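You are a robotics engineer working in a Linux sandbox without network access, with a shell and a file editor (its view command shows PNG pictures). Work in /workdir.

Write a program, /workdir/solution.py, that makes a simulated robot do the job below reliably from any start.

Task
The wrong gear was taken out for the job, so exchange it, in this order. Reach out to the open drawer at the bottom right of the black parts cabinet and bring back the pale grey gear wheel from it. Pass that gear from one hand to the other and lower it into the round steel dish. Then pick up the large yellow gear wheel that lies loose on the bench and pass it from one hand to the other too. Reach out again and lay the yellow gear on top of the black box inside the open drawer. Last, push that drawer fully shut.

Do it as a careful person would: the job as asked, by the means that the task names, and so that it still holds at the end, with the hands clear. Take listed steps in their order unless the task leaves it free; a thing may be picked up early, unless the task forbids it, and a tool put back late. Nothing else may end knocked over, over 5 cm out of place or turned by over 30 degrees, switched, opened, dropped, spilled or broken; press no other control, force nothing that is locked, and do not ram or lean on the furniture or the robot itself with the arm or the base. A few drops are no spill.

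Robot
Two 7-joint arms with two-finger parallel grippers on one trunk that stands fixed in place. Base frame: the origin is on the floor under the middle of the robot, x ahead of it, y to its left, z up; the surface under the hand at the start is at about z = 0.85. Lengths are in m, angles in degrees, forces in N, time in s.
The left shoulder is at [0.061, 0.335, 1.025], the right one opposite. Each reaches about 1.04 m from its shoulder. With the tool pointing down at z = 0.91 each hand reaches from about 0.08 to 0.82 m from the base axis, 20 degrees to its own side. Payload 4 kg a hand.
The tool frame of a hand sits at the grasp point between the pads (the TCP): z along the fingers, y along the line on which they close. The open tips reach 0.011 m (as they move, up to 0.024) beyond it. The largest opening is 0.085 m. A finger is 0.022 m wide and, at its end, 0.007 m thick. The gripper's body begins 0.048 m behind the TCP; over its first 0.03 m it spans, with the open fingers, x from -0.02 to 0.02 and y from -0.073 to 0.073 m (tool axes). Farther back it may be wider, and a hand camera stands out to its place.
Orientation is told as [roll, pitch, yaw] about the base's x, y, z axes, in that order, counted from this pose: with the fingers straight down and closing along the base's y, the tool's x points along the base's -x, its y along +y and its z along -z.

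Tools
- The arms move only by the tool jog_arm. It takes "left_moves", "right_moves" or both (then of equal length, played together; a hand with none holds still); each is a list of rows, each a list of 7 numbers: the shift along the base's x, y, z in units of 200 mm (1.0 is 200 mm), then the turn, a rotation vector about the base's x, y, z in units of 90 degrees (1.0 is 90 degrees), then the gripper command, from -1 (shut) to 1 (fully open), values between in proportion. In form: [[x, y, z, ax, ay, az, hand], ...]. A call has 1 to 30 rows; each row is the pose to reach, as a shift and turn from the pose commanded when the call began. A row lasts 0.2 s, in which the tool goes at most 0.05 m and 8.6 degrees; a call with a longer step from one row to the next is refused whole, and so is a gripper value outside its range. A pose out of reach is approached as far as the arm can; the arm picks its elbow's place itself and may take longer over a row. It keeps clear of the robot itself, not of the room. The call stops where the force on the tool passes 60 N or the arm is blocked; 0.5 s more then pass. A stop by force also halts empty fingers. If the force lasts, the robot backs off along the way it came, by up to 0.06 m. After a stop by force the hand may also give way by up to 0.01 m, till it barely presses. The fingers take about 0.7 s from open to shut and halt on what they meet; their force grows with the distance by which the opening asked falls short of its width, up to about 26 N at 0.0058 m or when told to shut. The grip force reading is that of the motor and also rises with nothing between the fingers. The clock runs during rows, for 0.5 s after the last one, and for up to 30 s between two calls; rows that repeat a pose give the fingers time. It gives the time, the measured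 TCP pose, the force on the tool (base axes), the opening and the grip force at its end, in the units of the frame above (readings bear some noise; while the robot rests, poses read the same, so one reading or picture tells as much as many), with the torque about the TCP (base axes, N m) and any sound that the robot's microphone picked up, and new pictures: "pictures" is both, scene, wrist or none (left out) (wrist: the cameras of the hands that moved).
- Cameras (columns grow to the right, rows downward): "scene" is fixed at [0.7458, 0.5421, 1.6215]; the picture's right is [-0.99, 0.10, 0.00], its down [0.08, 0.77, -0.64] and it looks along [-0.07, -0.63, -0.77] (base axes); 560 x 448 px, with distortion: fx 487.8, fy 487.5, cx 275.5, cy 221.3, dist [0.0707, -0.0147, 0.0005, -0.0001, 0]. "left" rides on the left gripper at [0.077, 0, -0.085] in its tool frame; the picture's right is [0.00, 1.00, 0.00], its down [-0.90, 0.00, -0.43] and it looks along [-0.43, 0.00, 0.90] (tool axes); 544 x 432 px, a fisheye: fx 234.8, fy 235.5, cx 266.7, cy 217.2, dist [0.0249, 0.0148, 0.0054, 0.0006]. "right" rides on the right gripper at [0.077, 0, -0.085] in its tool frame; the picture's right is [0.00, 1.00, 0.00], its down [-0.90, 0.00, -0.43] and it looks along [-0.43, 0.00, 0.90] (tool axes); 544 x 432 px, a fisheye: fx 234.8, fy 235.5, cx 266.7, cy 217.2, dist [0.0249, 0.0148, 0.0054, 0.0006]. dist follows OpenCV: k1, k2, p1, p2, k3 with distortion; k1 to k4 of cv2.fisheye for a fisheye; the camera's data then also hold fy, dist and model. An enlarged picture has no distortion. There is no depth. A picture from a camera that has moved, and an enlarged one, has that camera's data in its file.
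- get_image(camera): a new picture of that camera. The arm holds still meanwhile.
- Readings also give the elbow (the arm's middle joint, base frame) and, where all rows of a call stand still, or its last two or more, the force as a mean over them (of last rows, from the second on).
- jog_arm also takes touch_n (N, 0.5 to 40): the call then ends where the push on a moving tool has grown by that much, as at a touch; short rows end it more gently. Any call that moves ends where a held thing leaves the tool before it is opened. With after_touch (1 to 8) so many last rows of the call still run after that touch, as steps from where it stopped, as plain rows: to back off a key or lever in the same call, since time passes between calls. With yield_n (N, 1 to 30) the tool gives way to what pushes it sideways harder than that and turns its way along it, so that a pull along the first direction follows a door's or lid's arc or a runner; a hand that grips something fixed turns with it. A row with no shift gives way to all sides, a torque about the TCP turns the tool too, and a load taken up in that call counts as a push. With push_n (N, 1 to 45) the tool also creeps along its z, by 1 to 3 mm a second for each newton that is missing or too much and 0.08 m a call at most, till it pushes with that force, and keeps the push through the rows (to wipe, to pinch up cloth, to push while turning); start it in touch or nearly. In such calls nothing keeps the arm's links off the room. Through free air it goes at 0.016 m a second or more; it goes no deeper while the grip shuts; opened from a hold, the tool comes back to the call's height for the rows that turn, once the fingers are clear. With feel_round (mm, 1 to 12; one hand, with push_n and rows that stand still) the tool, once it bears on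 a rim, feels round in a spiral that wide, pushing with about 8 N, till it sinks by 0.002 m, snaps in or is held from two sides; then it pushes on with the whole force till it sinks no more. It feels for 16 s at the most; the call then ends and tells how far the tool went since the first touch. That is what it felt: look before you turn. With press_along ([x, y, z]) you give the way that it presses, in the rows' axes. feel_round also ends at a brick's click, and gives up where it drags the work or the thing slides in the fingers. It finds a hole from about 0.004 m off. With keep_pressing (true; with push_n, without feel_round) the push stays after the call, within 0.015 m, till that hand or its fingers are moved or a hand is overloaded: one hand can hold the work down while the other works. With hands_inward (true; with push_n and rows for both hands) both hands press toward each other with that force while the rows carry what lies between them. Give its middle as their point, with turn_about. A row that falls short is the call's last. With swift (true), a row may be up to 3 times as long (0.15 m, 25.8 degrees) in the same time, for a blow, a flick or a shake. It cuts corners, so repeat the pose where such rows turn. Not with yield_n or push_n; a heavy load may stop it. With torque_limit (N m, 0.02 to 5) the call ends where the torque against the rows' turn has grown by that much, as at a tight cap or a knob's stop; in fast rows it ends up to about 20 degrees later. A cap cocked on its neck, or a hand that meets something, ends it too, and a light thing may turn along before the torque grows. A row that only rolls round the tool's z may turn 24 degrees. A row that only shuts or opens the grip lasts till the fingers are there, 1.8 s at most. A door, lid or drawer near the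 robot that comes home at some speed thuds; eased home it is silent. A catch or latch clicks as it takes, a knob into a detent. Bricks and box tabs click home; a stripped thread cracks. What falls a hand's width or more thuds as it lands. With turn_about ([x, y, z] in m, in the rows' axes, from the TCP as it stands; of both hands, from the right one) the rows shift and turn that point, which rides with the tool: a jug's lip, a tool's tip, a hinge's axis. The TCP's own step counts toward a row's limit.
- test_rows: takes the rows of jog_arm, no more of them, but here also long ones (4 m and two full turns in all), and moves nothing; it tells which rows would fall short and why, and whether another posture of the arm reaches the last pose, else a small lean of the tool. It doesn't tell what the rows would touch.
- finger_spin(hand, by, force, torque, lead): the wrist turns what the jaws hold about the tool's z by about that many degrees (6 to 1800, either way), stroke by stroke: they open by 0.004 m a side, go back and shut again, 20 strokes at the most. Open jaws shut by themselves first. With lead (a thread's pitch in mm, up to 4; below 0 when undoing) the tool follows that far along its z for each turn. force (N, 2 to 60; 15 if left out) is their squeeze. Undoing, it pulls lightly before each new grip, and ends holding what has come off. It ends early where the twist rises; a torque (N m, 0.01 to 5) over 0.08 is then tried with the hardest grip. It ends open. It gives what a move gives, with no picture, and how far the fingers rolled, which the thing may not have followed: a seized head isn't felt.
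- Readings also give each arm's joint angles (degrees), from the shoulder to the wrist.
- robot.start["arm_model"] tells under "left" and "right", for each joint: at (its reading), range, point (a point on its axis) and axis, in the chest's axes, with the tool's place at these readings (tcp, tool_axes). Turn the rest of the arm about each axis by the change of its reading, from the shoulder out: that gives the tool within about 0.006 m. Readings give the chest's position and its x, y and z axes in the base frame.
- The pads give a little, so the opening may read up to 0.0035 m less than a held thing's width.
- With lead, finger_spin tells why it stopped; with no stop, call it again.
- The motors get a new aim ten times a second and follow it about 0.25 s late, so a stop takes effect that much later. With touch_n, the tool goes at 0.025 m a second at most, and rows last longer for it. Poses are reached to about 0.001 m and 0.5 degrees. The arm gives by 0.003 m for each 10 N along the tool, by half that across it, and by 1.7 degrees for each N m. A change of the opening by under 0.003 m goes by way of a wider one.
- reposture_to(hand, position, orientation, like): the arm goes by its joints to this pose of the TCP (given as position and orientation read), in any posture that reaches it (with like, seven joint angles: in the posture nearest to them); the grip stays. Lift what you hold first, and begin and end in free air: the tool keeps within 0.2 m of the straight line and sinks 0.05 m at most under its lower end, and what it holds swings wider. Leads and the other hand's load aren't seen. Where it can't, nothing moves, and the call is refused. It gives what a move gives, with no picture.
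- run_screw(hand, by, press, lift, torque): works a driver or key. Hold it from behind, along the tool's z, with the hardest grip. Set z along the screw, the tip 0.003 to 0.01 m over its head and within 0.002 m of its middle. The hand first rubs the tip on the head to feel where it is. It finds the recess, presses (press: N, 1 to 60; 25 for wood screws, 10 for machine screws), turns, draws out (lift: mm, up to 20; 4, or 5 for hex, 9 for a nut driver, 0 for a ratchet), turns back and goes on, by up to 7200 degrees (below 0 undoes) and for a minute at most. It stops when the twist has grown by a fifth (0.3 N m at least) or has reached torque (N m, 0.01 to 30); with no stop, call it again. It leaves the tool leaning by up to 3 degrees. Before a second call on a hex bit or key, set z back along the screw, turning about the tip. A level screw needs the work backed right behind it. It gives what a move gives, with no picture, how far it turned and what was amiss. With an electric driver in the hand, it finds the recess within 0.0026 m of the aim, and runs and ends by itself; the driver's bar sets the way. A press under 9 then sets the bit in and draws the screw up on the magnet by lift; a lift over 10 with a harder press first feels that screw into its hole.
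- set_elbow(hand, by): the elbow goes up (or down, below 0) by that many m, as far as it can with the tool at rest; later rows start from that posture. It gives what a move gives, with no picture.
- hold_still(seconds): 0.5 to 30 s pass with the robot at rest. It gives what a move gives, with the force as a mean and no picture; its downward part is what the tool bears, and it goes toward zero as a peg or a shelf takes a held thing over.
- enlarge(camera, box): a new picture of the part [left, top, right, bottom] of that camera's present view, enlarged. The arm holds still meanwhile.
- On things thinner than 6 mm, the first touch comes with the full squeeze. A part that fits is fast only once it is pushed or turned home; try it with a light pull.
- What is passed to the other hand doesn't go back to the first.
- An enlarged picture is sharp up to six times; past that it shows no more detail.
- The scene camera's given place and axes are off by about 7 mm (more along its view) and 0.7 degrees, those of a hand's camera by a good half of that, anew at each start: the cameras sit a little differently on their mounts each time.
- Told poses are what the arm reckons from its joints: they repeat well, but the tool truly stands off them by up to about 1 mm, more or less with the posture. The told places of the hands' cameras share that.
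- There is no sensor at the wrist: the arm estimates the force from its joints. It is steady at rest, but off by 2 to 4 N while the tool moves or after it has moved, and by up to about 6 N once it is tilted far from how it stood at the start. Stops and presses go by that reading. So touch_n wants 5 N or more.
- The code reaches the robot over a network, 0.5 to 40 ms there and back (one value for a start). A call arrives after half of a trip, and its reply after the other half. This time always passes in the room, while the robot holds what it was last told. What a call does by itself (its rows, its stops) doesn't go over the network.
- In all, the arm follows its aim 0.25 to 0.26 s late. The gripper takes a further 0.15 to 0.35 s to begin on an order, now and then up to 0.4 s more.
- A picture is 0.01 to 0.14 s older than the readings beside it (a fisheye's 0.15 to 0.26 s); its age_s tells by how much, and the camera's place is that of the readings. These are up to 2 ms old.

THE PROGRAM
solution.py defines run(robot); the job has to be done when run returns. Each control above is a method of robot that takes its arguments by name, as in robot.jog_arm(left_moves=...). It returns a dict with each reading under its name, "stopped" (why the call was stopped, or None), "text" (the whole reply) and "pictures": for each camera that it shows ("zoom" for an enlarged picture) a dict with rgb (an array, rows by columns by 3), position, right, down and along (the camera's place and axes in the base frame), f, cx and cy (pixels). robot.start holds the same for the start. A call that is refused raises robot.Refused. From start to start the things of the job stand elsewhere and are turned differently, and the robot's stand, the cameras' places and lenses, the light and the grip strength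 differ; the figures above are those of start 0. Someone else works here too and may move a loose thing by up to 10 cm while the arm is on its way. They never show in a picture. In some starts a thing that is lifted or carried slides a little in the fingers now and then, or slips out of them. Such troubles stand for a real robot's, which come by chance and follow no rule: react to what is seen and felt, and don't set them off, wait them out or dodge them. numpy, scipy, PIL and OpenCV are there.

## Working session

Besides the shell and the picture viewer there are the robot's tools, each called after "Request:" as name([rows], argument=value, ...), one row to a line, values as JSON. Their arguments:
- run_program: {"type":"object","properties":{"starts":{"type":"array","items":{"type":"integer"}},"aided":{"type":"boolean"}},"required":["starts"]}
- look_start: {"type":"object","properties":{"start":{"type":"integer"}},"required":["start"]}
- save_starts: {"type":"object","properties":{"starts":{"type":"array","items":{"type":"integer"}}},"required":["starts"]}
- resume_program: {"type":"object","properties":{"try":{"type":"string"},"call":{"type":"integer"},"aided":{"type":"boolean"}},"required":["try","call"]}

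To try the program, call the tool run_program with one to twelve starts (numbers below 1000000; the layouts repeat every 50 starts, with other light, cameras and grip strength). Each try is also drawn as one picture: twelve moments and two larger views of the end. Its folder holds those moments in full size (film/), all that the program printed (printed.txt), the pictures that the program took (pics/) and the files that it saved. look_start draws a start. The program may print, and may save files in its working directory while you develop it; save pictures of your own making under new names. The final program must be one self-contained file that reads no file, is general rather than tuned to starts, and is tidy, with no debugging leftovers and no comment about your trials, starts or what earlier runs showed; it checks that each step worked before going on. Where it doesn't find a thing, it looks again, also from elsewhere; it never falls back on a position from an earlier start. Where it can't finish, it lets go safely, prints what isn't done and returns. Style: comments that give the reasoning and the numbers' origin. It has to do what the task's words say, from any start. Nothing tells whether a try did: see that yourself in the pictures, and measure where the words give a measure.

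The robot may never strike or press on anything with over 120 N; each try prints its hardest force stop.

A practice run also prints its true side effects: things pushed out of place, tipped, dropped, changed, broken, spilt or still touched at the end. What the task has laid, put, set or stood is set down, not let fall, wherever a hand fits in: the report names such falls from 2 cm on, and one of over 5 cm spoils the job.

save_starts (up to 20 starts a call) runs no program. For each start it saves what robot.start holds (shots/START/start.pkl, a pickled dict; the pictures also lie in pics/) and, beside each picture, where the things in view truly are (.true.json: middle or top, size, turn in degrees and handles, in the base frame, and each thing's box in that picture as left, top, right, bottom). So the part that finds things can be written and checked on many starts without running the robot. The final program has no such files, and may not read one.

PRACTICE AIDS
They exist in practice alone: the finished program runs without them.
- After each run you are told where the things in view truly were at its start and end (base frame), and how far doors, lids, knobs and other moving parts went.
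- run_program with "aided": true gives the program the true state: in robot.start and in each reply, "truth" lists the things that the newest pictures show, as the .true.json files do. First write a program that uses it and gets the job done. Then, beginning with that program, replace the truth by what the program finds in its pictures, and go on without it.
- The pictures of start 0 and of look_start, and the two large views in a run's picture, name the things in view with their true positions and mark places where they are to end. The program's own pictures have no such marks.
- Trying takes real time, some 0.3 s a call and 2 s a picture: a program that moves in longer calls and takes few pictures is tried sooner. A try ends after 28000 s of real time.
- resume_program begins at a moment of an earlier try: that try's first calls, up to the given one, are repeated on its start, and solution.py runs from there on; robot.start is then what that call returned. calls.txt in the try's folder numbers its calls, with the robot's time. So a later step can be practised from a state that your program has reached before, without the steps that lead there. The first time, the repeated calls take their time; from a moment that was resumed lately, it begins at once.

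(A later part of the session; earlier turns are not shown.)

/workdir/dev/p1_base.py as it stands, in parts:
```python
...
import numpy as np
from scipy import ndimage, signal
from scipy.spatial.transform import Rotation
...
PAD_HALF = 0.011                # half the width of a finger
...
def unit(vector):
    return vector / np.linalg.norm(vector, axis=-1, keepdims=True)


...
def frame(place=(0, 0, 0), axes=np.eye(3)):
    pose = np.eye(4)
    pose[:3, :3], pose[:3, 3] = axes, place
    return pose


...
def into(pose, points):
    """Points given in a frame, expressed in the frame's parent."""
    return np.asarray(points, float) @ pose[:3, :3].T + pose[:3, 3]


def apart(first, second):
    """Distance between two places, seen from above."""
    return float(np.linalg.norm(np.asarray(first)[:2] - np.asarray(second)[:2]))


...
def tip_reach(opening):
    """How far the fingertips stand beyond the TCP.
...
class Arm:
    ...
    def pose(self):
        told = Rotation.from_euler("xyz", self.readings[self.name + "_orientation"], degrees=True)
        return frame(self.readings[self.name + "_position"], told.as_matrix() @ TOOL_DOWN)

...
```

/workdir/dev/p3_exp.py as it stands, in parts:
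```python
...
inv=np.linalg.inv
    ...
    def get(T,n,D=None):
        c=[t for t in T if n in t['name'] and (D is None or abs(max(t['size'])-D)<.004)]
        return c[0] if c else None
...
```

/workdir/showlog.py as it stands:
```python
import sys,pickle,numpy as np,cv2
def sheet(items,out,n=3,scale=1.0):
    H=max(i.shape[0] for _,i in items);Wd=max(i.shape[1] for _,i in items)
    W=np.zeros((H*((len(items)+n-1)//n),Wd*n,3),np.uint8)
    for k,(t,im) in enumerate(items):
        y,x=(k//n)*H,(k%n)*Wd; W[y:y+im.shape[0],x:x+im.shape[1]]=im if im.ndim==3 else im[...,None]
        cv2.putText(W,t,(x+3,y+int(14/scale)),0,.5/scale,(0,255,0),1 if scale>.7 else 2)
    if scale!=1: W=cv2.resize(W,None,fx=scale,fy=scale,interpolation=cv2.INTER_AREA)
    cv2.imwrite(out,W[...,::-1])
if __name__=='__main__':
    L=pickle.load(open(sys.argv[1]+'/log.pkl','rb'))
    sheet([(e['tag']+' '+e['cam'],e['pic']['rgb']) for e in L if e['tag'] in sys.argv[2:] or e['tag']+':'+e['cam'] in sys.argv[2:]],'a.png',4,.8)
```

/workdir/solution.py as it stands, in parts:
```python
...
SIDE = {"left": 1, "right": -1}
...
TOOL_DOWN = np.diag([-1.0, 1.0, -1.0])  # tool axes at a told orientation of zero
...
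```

```bash
cd /workdir; head -12 runs/008_start0/printed.txt | cut -c1-170; echo; head -14 runs/008_start17/printed.txt | cut -c1-170; head -50 runs/008_start17/calls.txt | cut -c1-150; python3 - <<'E'
import pickle
for e in pickle.load(open('runs/008_start17/log.pkl','rb')):
    print(e['tag'],[(t['centre']) for t in e['truth'] if 'gear wheel' in t['name'] and t['size'][0]<.04],end='; ')
E
```

```text
left 122 (44, -15, np.float64(0.715), np.float64(0.0028)) (28, 30, np.float64(0.711), np.float64(0.0043))
right 85 (47, 15, np.float64(0.716), np.float64(0.001)) (8, 0, np.float64(0.714), np.float64(0.0098))
touch True [ 0.8  0.4 -2. ] surface -0.3
closed [-0.1  0.4  0.2]
t54 shut right w 0.0476 in tool (array([-8.3,  0. , 17.3]), 0) [ 18.  70. -32.  31.  52.  39. -30.]
t56 lift right w 0.0476 in tool (array([-8.2,  0.6, 17.3]), 0) [ 18.  69. -33.  27.  50.  43. -26.]
meeting 47.9 [0.6   0.04  0.977] (-1, 60) [array([-16.,  51., -39.,  98., -77.,  37.,   3.]), array([-26.,  49., -40., 100., -68.,  42., -94.])]
t69 meet right w 0.0476 in tool (array([-8.8, -0.2, 17.4]), 104) [-16.  50. -38.  98. -77.  37.   3.]
t75 meet2 right w 0.0476 in tool (array([-9. , -0.3, 17. ]), 104) [-16.  50. -38.  98. -77.  37.   3.]
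gear off [-1.1  0.2  1.6]
in True [ 0.5 -0.1 -0.1] [1.0, 0.5, -2.8] [-1.3, -0.4, -0.8]
both 0.0473 0.0476 [-2.0, 2.9, 0.1] [2.7, -1.1, -1.3]

left 133 (54, -15, np.float64(0.714), np.float64(-0.0035)) (14, 20, np.float64(0.713), np.float64(0.0081))
right 47 (40, 10, np.float64(0.716), np.float64(0.0053)) (0, 0, np.float64(0.701), np.float64(0.0112))
touch True [-0.  -0.5 -2.7] surface -0.8
closed [-0.2  0.3  0.4]
t57 shut right w 0.0473 in tool (array([-7.5,  0.3, 18.4]), 0) [ 11.  68. -32.  31.  45.  47. -24.]
t58 lift right w 0.0473 in tool (array([-7. ,  0.4, 18. ]), 0) [ 12.  67. -33.  26.  43.  52. -20.]
meeting 52.4 [0.6   0.04  0.991] (1, 45) [array([-17.,  52., -38., 100., -83.,  41.,   7.]), array([-26.,  51., -39., 101., -74.,  46.,  93.])]
t71 meet right w 0.0473 in tool (array([-8.2,  0.4, 21.9]), 107) [-17.  52. -38. 100. -83.  41.   7.]
t77 meet2 right w 0.0473 in tool (array([-8.4,  0.3, 22.8]), 107) [-17.  52. -38. 100. -83.  41.   7.]
gear off [ 0.1  5.3 -0.5]
in True [-0.5  0.1 -0.3] [-1.3, 0.5, 0.6] [-1.6, 1.5, 0.8]
both 0.0473 0.0473 [-0.7, 0.4, -0.4] [0.9, 0.9, 0.9]
t84 passed left w 0.0473 in tool (array([ 0.4,  0. , 18.5]), 106) [-29.  52. -43. 101. -70.  43.  91.]
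t100 carry left w 0.0473 in tool (array([-0.1, -0.7, 17.9]), 178) [ 15.  60. -29.  23.  25.  99. -26.]
1 1.5 s jog_arm
2 3.2 s jog_arm
3 9.9 s reposture_to
4 15.7 s reposture_to
5 15.7 s get_image
6 15.8 s enlarge
7 18.0 s reposture_to
8 20.3 s reposture_to
9 27.5 s reposture_to
10 33.0 s reposture_to
11 33.0 s get_image
12 33.0 s enlarge
13 35.3 s reposture_to
14 37.6 s reposture_to
15 38.9 s jog_arm
16 41.0 s reposture_to
17 43.2 s reposture_to
18 45.0 s reposture_to
19 47.1 s reposture_to
20 47.1 s get_image
21 47.2 s enlarge
22 49.2 s jog_arm
23 49.2 s enlarge
24 51.1 s jog_arm
25 51.8 s jog_arm
26 53.3 s jog_arm
27 54.8 s jog_arm
28 57.4 s jog_arm
29 57.4 s enlarge
30 58.5 s jog_arm
31 58.5 s enlarge
32 60.0 s jog_arm
33 61.3 s jog_arm
34 63.4 s reposture_to
35 65.7 s reposture_to
36 68.1 s reposture_to
37 70.7 s reposture_to
38 70.7 s enlarge
39 74.3 s reposture_to
40 76.8 s reposture_to
41 76.8 s enlarge
42 77.7 s jog_arm
43 77.8 s enlarge
44 79.5 s jog_arm
45 81.3 s jog_arm
46 81.3 s get_image
47 82.5 s jog_arm
48 84.0 s jog_arm
49 84.0 s enlarge
50 85.7 s reposture_to
survey [[0.781, -0.214, 0.855]]; fingers [[0.781, -0.214, 0.855]]; survey [[0.781, -0.214, 0.855]]; fingers [[0.781, -0.214, 0.855]]; hover [[0.781, -0.214, 0.855]]; hoverz [[0.781, -0.214, 0.855]]; prez [[0.781, -0.214, 0.855]]; shut [[0.781, -0.214, 0.855]]; lift [[0.781, -0.214, 0.855]]; meet [[0.781, -0.214, 0.855]]; meet2 [[0.781, -0.214, 0.855]]; meetb [[0.781, -0.214, 0.855]]; both [[0.781, -0.214, 0.855]]; passed [[0.781, -0.214, 0.855]]; phover [[0.781, -0.214, 0.855]]; carry [[0.781, -0.214, 0.855]]; ppre [[0.781, -0.214, 0.855]]; down [[0.781, -0.214, 0.855]]; let go [[0.781, -0.214, 0.855]]; left [[0.781, -0.214, 0.855]]; leftz [[0.781, -0.214, 0.855]]; again [[0.781, -0.214, 0.855]]; hover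 [[0.781, -0.214, 0.855]]; hoverz [[0.781, -0.214, 0.855]]; prez [[0.821, -0.251, 0.855]]; shut [[0.833, -0.263, 0.855]]; lift [[0.833, -0.263, 0.855]]; meet [[0.833, -0.263, 0.855]]; meet2 [[0.833, -0.263, 0.855]]; 
```

View /workdir/runs/008_start0/film.png

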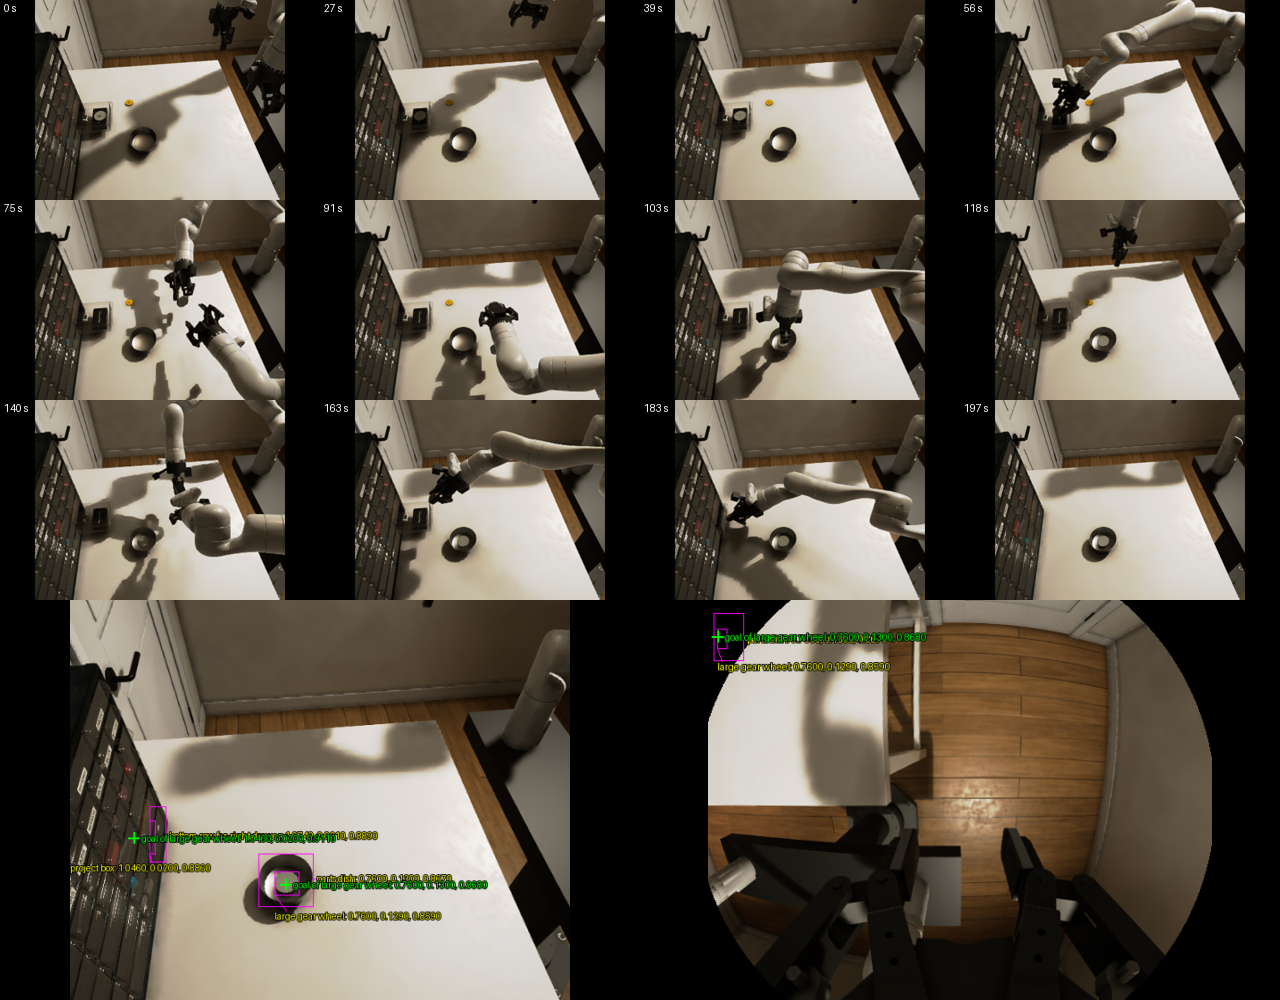

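```bash
cd /workdir; python3 - <<'E'
import pickle,numpy as np,cv2
from showlog import sheet
it=[]
for r in ('008_start0','008_start17'):
    for e in pickle.load(open(f'runs/{r}/log.pkl','rb')):
        if e['tag']=='fingers':
            p=e['pic']; T=e['poses'][e['cam']]
            print({k:(np.round(v,4).tolist()) for k,v in p.items() if k!='rgb'},p['rgb'].shape,e['w'][e['cam']], ((p['position']-T[:3,3])@T[:3,:3]).round(4),(p['along']@T[:3,:3]).round(4))
            im=(255*(p['rgb']/255.)**.5).astype('uint8')
            it.append(('',cv2.resize(np.hstack([im[90:270,40:190],im[90:270,-190:-40]]),None,fx=2.6,fy=2.6,interpolation=cv2.INTER_CUBIC)))
sheet(it,'a.png',2)
E
```

```text
{'position': [0.5343, 0.1991, 1.2101], 'right': [-0.0031, -1.0, 0.0022], 'down': [-0.9999, 0.0031, 0.0099], 'along': [-0.0099, -0.0021, -0.9999], 'f': 374.1, 'cx': 263.2, 'cy': 125.0, 'age_s': 0.22} (544, 544, 3) 0.0851 [ 0.0771  0.0008 -0.0858] [-0.4284  0.0021  0.9035]
{'position': [0.5341, -0.199, 1.2087], 'right': [0.0017, -1.0, 0.0038], 'down': [-1.0, -0.0017, 0.0035], 'along': [-0.0035, -0.0038, -1.0], 'f': 374.1, 'cx': 263.2, 'cy': 125.0, 'age_s': 0.192} (544, 544, 3) 0.0851 [ 0.0769 -0.0006 -0.084 ] [-0.429   0.0022  0.9033]
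{'position': [0.5348, 0.1997, 1.2097], 'right': [0.0006, -1.0, -0.0016], 'down': [-0.9999, -0.0006, 0.0127], 'along': [-0.0127, 0.0016, -0.9999], 'f': 374.1, 'cx': 263.2, 'cy': 125.0, 'age_s': 0.225} (544, 544, 3) 0.0851 [ 0.0777  0.0006 -0.0852] [-0.4309 -0.0016  0.9024]
{'position': [0.5333, -0.2007, 1.2086], 'right': [0.001, -1.0, -0.0039], 'down': [-1.0, -0.001, 0.0113], 'along': [-0.0114, 0.0039, -1.0], 'f': 374.1, 'cx': 263.2, 'cy': 125.0, 'age_s': 0.241} (544, 544, 3) 0.0851 [ 0.0765  0.0001 -0.0845] [-4.314e-01 -7.000e-04  9.022e-01]
```

View /workdir/a.png

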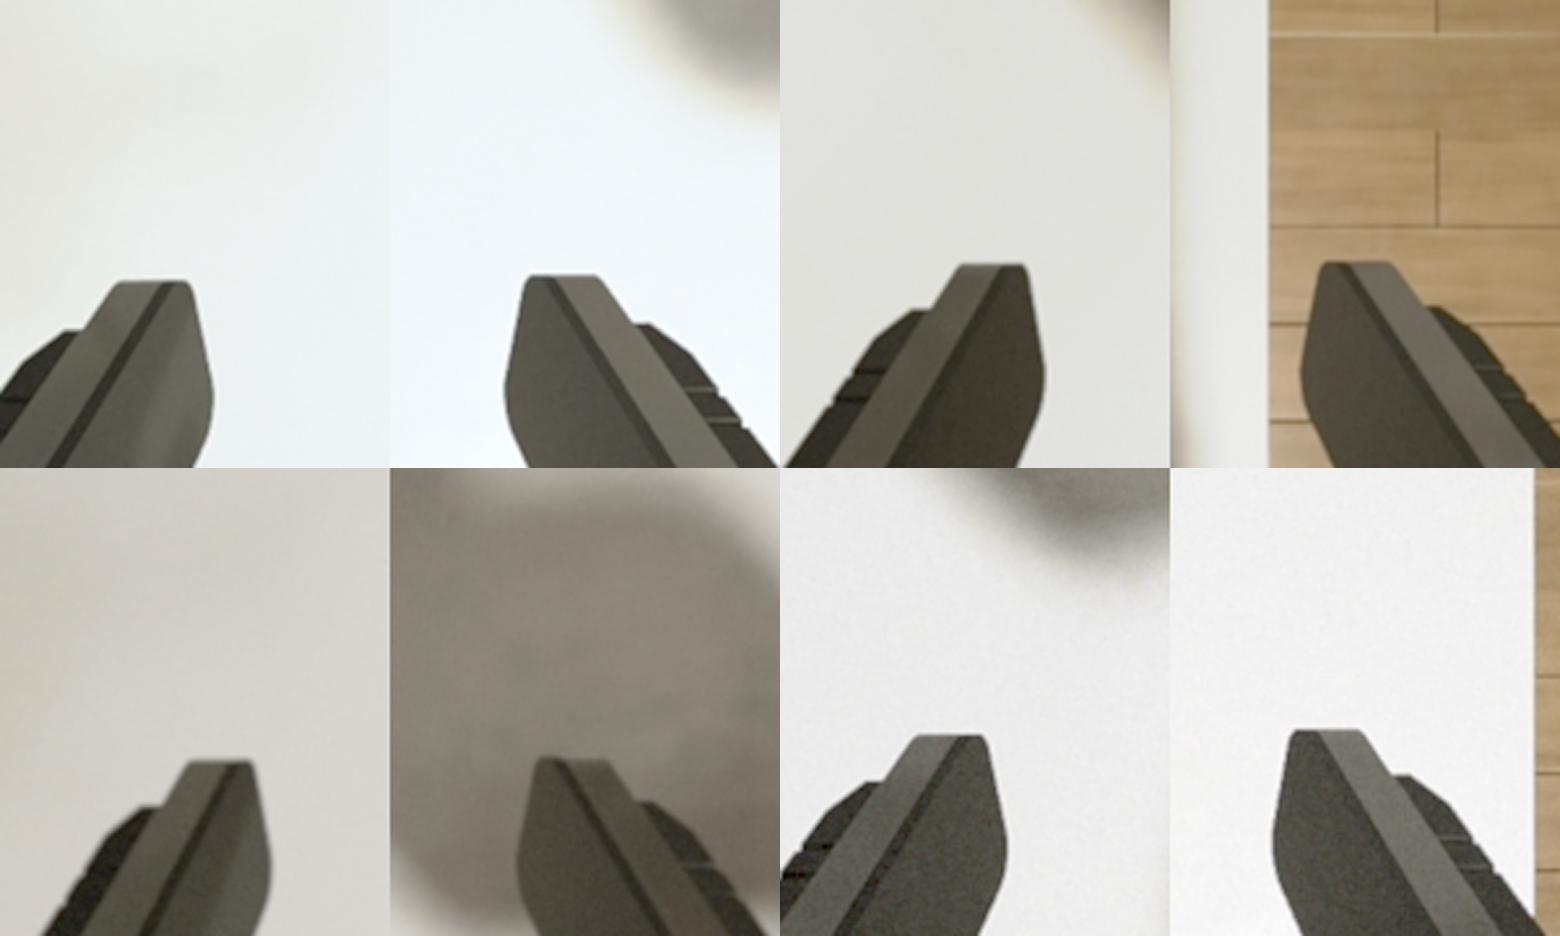

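```bash
cd /workdir; python3 - <<'E'
import pickle,numpy as np
from solution import *
np.set_printoptions(suppress=True,linewidth=200)
for r in ('008_start0','008_start17'):
    rows={'left':[],'right':[]}
    for e in pickle.load(open(f'runs/{r}/log.pkl','rb')):
        if e['cam']=='scene': continue
        p=e['pic']; T=e['poses'][e['cam']]
        rows[e['cam']].append(np.r_[(p['position']-T[:3,3])@T[:3,:3]*1000,np.degrees(p['along']@T[:3,:3]),np.degrees(p['right']@T[:3,0])])
        if r=='008_start0' and e['cam']=='right': print(e['tag'],rows[e['cam']][-1].round(2))
    for k,v in rows.items(): print(r,k,np.mean(v,0).round(2),np.std(v,0).round(2))
for s in range(6):
    S=pickle.load(open(f'shots/{s}/start.pkl','rb'))
    for h in SIDE:
        p=S['pictures'][h]; R=Rotation.from_euler('xyz',S[h+'_orientation'],degrees=True).as_matrix()@TOOL_DOWN
        print(s,h,((p['position']-S[h+'_position'])@R*1000).round(1),(p['along']@R).round(4),p['f'],p['cx'],p['cy'],p['rgb'].shape, S['pictures']['scene']['rgb'].shape,S['pictures']['scene']['model'])
E
```

```text
survey [ 76.78  -0.64 -84.01 -24.58   0.13  51.76  -0.  ]
fingers [ 76.87  -0.64 -83.96 -24.58   0.13  51.76  -0.  ]
hover [ 76.67  -0.85 -84.18 -24.59   0.2   51.75   0.1 ]
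hoverz [ 76.92  -0.61 -84.22 -24.56   0.2   51.76   0.09]
prez [ 76.76  -1.06 -83.82 -24.59   0.18  51.75   0.11]
shut [ 76.6   -0.64 -83.69 -24.61   0.17  51.74   0.07]
lift [ 76.74  -0.57 -83.98 -24.57   0.19  51.76   0.11]
meet [ 77.25   0.64 -83.67 -24.52   0.1   51.78   0.09]
meet2 [ 77.09   0.72 -83.8  -24.47   0.06  51.81   0.11]
hover [ 76.82  -0.89 -83.77 -24.62   0.17  51.74   0.01]
hoverz [ 76.86  -0.89 -83.87 -24.61   0.17  51.74   0.01]
prez [ 76.79  -0.75 -83.87 -24.55   0.2   51.77  -0.04]
shut [ 76.64  -0.59 -84.14 -24.58   0.2   51.76  -0.03]
lift [ 76.78  -0.52 -84.19 -24.59   0.12  51.75   0.02]
meet [ 77.19   0.13 -83.93 -24.55   0.12  51.78   0.03]
meet2 [ 76.88  -0.22 -83.71 -24.57   0.17  51.76   0.07]
008_start0 left [ 77.07   0.53 -85.56 -24.56   0.11  51.76   0.01] [0.51 0.67 0.45 0.06 0.11 0.03 0.07]
008_start0 right [ 76.85  -0.46 -83.93 -24.57   0.16  51.76   0.05] [0.18 0.51 0.18 0.03 0.04 0.02 0.05]
008_start17 left [ 77.41   0.4  -85.34 -24.7   -0.05  51.7    0.02] [0.34 0.27 0.62 0.03 0.03 0.01 0.03]
008_start17 right [ 76.33   0.19 -84.38 -24.71  -0.04  51.69   0.  ] [0.14 0.35 0.13 0.02 0.05 0.01 0.04]
0 left [ 77.3  -0.5 -85.9] [-0.4321 -0.0031  0.9019] 234.8 266.7 217.2 (432, 544, 3) (448, 560, 3) radial
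0 right [ 76.9   0.7 -84. ] [-0.4326 -0.0026  0.9015] 234.8 266.7 217.2 (432, 544, 3) (448, 560, 3) radial
1 left [ 76.1   0.1 -85.9] [-0.432   0.0013  0.9019] 234.8 266.7 217.2 (432, 544, 3) (448, 560, 3) radial
1 right [ 77.5  -0.6 -83.8] [-0.4319  0.0004  0.9019] 234.8 266.7 217.2 (432, 544, 3) (448, 560, 3) radial
2 left [ 76.    0.1 -86. ] [-0.4302  0.0015  0.9028] 234.8 266.7 217.2 (432, 544, 3) (448, 560, 3) radial
2 right [ 77.5  -0.6 -84.1] [-0.4302 -0.0003  0.9027] 234.8 266.7 217.2 (432, 544, 3) (448, 560, 3) radial
3 left [ 77.6   0.5 -86. ] [-0.4319 -0.0011  0.9019] 234.8 266.7 217.2 (432, 544, 3) (448, 560, 3) radial
3 right [ 75.8  -0.1 -83.8] [-0.4318 -0.0016  0.9019] 234.8 266.7 217.2 (432, 544, 3) (448, 560, 3) radial
4 left [ 76.5  -0.6 -85.7] [-0.4305  0.0015  0.9026] 234.8 266.7 217.2 (432, 544, 3) (448, 560, 3) radial
4 right [ 77.1   0.4 -83.8] [-0.4307  0.0005  0.9025] 234.8 266.7 217.2 (432, 544, 3) (448, 560, 3) radial
5 left [ 77.5   0.4 -85.4] [-0.4303  0.0002  0.9027] 234.8 266.7 217.2 (432, 544, 3) (448, 560, 3) radial
5 right [ 76.2   0.2 -84.1] [-0.4303  0.0005  0.9027] 234.8 266.7 217.2 (432, 544, 3) (448, 560, 3) radial
```

```bash
cd /workdir; sed -i 's/^from scipy import ndimage, signal/from scipy import ndimage, optimize, signal/' dev/p1_base.py; cat > dev/p2_vision.py <<'E'


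# ------------------------------------------------------------------ pictures
# Things are found by their outlines alone, whichever side of an edge is the
# brighter, since the light, the shadows and the steel's reflections all vary.
# An outline is an array of (point, direction along the edge) pairs.

def edge_field(image, blur):
    """Per pixel: the edge's direction as a complex number of doubled angle, and its strength.

    Doubling the angle makes dark-to-bright and bright-to-dark alike. The number
    nears size 1 on a clear edge and fades where the slope is mere grain.
    """
    smooth = cv2.GaussianBlur(image.astype(np.float32), (0, 0), blur)
    slope = (cv2.Sobel(smooth, cv2.CV_32F, 1, 0) + 1j * cv2.Sobel(smooth, cv2.CV_32F, 0, 1)) / 8
    energy = (np.abs(slope) ** 2).sum(axis=2)
    grain = 4 * np.median(energy[image.any(axis=2)]) + 0.1 if image.any() else 1.0
    return -(slope ** 2).sum(axis=2) / (energy + grain), np.sqrt(energy)


class View:
    """A picture with the camera that took it."""

    def __init__(self, picture, pose=None):
        self.rgb = picture["rgb"]
        self.focal = np.array([picture["f"], picture.get("fy", picture["f"])])
        self.centre = np.array([picture["cx"], picture["cy"]])
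        self.model, self.dist = picture.get("model"), picture.get("dist")
        axes = np.column_stack([picture["right"], picture["down"], picture["along"]])
        self.pose = frame(picture["position"], axes) if pose is None else pose
        self.size = np.array(self.rgb.shape[1::-1])
        self.fields = {}

    def project(self, points):
        """Pixels of points in the base frame; far outside for what lies behind the lens."""
        local = (np.asarray(points) - self.pose[:3, 3]) @ self.pose[:3, :3]
        flat = local[..., :2] / np.maximum(local[..., 2:], 1e-4)
        radius = np.linalg.norm(flat, axis=-1, keepdims=True) + 1e-9
        if self.model == "fisheye":
            angle = np.arctan(radius)
            flat = flat / radius * angle * np.polyval([*self.dist[::-1], 1], angle ** 2)
        elif self.model:                # the tangential terms come to under half a pixel
            flat = flat * np.polyval([self.dist[1], self.dist[0], 1], np.minimum(radius, 1) ** 2)
        return flat * self.focal + self.centre

    def sees(self, points):
        pixels = self.project(points)
        return ((pixels >= 0) & (pixels <= self.size - 1)).all(axis=-1)

    def rectified(self, plane, half, pixel):
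        """The picture as it falls on a plane, `half` (x, y) each way from its origin.

        Also gives the base-frame point of each new pixel.
        """
        x, y = (np.arange(-int(h / pixel), int(h / pixel) + 1) * pixel for h in np.broadcast_to(half, 2))
        points = into(plane, np.stack([*np.meshgrid(x, y), np.zeros((len(y), len(x)))], axis=-1))
        pixels = np.clip(self.project(points), -9, 9999).astype(np.float32)
        coarser = pixel * self.focal[0] / np.linalg.norm(plane[:3, 3] - self.pose[:3, 3])
        source = cv2.GaussianBlur(self.rgb.astype(np.float32), (0, 0), 0.1 + 0.4 * coarser)
        return cv2.remap(source, pixels, None, cv2.INTER_LINEAR), points

    def matches(self, plane, half, pixel, outlines):
        """How well each flat outline fits (0 to 1) at each place of a plane, and those places."""
        margin = np.abs(outlines[0][:, 0]).max() * 1.1 + 2 * pixel
        image, points = self.rectified(plane, np.add(half, margin), pixel)
        field = edge_field(image, 1.0)[0] * ndimage.minimum_filter(self.sees(points), 7)
        reach, scores = int(margin / pixel), []
        for outline in outlines:
            kernel = np.zeros((2 * reach + 1,) * 2, np.complex64)
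            column, row = np.round(outline[:, 0, :2].T / pixel).astype(int) + reach
            np.add.at(kernel, (row, column), (outline[:, 1, 0] + 1j * outline[:, 1, 1]) ** 2 / len(outline))
            scores.append(signal.correlate(field, kernel, "valid", "fft").real)
        return np.array(scores), points[reach:-reach, reach:-reach]

    def support(self, outline, blur, sharpen=0.0):
        """Per point of an outline in the base frame: how well an edge agrees with it.

        With `sharpen` the edge's strength counts too, which gives the sum a
        narrow peak.
        """
        if (blur, sharpen) not in self.fields:
            field, strength = edge_field(self.rgb, blur)
            self.fields[blur, sharpen] = field * strength ** sharpen
        pixels = self.project(outline[:, 0])
        along = self.project(outline[:, 0] + 1e-4 * outline[:, 1]) - pixels
        seen = ndimage.map_coordinates(self.fields[blur, sharpen], pixels.T[::-1], order=1)
        return (seen * np.exp(-2j * np.arctan2(along[:, 1], along[:, 0]))).real

    def fit(self, outline_at, steps, blurs=(2.0, 1.0)):
        """The parameters, from zero on, at which an outline lies best on the picture's edges."""
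        best = np.zeros(len(steps))
        for blur in blurs:
            best = optimize.minimize(
                lambda trial: -self.support(outline_at(trial * steps), blur, 0.5).mean(), best,
                method="Nelder-Mead", options={"xatol": 0.03, "fatol": 1, "maxfev": 500,
                                               "initial_simplex": best + np.eye(len(steps) + 1, len(steps), -1)}).x
        return best * steps


def peaks(score, points, spacing, count):
    """The best `count` local maxima of a score map, as (score, place)."""
    rows, columns = np.nonzero((score == ndimage.maximum_filter(score, spacing)) & (score > 0.05))
    order = np.argsort(-score[rows, columns])[:count]
    return [(score[rows[k], columns[k]], points[rows[k], columns[k]]) for k in order]


def placed(pose, outline):
    return np.stack([into(pose, outline[:, 0]), outline[:, 1] @ pose[:3, :3].T], axis=1)


def line(start, end, count):
    points = np.linspace(start, end, count)
    return np.stack([points, np.tile(unit(points[-1] - points[0]), (count, 1))], axis=1)


def ring(radius, height=0.0, count=120):
    angles = np.arange(count) * 2 * np.pi / count
    cos, sin, zero = np.cos(angles), np.sin(angles), np.zeros(count)
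    return np.stack([np.c_[radius * cos, radius * sin, zero + height], np.c_[-sin, cos, zero]], axis=1)


def finger_outline(opening):
    """The edges of both fingertips that a hand's camera sees against the background (tool frame)."""
    tip, inner = tip_reach(opening), opening / 2
    # The corners are rounded, so the top edge stands 0.8 mm short both ways.
    one = np.vstack([line((0.0102, inner + 0.0015, tip - 0.0008), (0.0102, inner + 0.0065, tip - 0.0008), 16),
                     line((0.007, inner, tip), (-0.006, inner, tip), 12),
                     line((-PAD_HALF, inner, tip - 0.006), (-PAD_HALF, inner, tip - 0.022), 12)])
    return np.vstack([one, one * (1, -1, 1)])
E
cat dev/p1_base.py dev/p2_vision.py > lib.py
cat > dv.py <<'E'
import pickle,numpy as np,cv2,glob,json,time
from lib import *
from showlog import sheet
np.set_printoptions(suppress=True,linewidth=200,precision=3)
def logs(r): return pickle.load(open(f'runs/{r}/log.pkl','rb'))
def truth(e,n,D=None):
    c=[t for t in e['truth'] if n in t['name'] and (D is None or abs(max(t['size'])-D)<.004)]
    return c[0] if c else None
def draw(v,*outs,gamma=.6,s=1):
    im=(255*(v.rgb/255.)**gamma).astype('uint8'); im=cv2.resize(im,None,fx=s,fy=s,interpolation=cv2.INTER_CUBIC)
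    for k,o in enumerate(outs):
        for p in (v.project(o[:,0])+.5)*s-.5:
            if np.abs(p).max()<5000: cv2.circle(im,(int(round(p[0])),int(round(p[1]))),0 if s==1 else 1,[(255,0,0),(0,255,0),(0,80,255)][k%3],-1)
    return im
def calib(e):
    v=View(e['pic']); T=e['poses'][e['cam']]; o=placed(T,finger_outline(e['w'][e['cam']]))
    at=lambda s: o-np.array([v.pose[:3,:3]@s,[0,0,0]])
    g=np.arange(-.010,.0101,.001)
    s0=max((np.array(s) for s in itertools.product(g,g,g[::3])),key=lambda s:v.support(at(s),2.0,.5).mean())
    s=s0+v.fit(lambda d:at(s0+d),[.0005,.0005,.001])
    return np.linalg.inv(T)@v.pose@frame(s),s,v.support(at(s),1.0).mean(),draw(v,at(s),s=2)[150:520]
E
python3 - <<'E'
from dv import *
it=[];rect=[]
for r in ('008_start0','008_start17'):
    lens={}
    for e in logs(r):
        if e['tag']=='fingers':
            t=time.time(); lens[e['cam']],s,sc,im=calib(e); print(r,e['cam'],s*1000,sc,time.time()-t); it.append(('',im))
        if e['tag']=='prez':
            for D,z in ((.048,.905),(.034,.856)):
                t=truth(e,'gear wheel',D)
                if t and apart(t['centre'],e['poses'][e['cam']][:3,3])<.03:
                    v=View(e['pic'],e['poses'][e['cam']]@lens[e['cam']])
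                    im,_=v.rectified(frame([*t['centre'][:2],z]),.027,.0001)
                    im=(255*(im/np.percentile(im,97)).clip(0,1)**.6).astype('uint8'); cv2.circle(im,(270,270),int(D*5000),(255,0,0),1); cv2.circle(im,(270,270),45,(255,0,0),1)
                    rect.append(('',im))
sheet(it[:2],'b.png',2,.75);sheet(rect,'a.png',3)
a=cv2.imread('a.png');b=cv2.imread('b.png'); cv2.imwrite('a.png',np.vstack([a,b[:,:a.shape[1]]]))
E
```

```text
008_start0 left [-0.045 -0.938  8.102] 0.9976082700439262 0.3563120365142822
008_start0 right [-2.647  0.236  0.419] 0.9900322498690961 0.3161802291870117
008_start17 left [-3.869 -3.49   0.62 ] 0.96341797976301 0.27561259269714355
008_start17 right [ 0.959 -0.469  2.407] 0.9941322430603096 0.280900239944458
```

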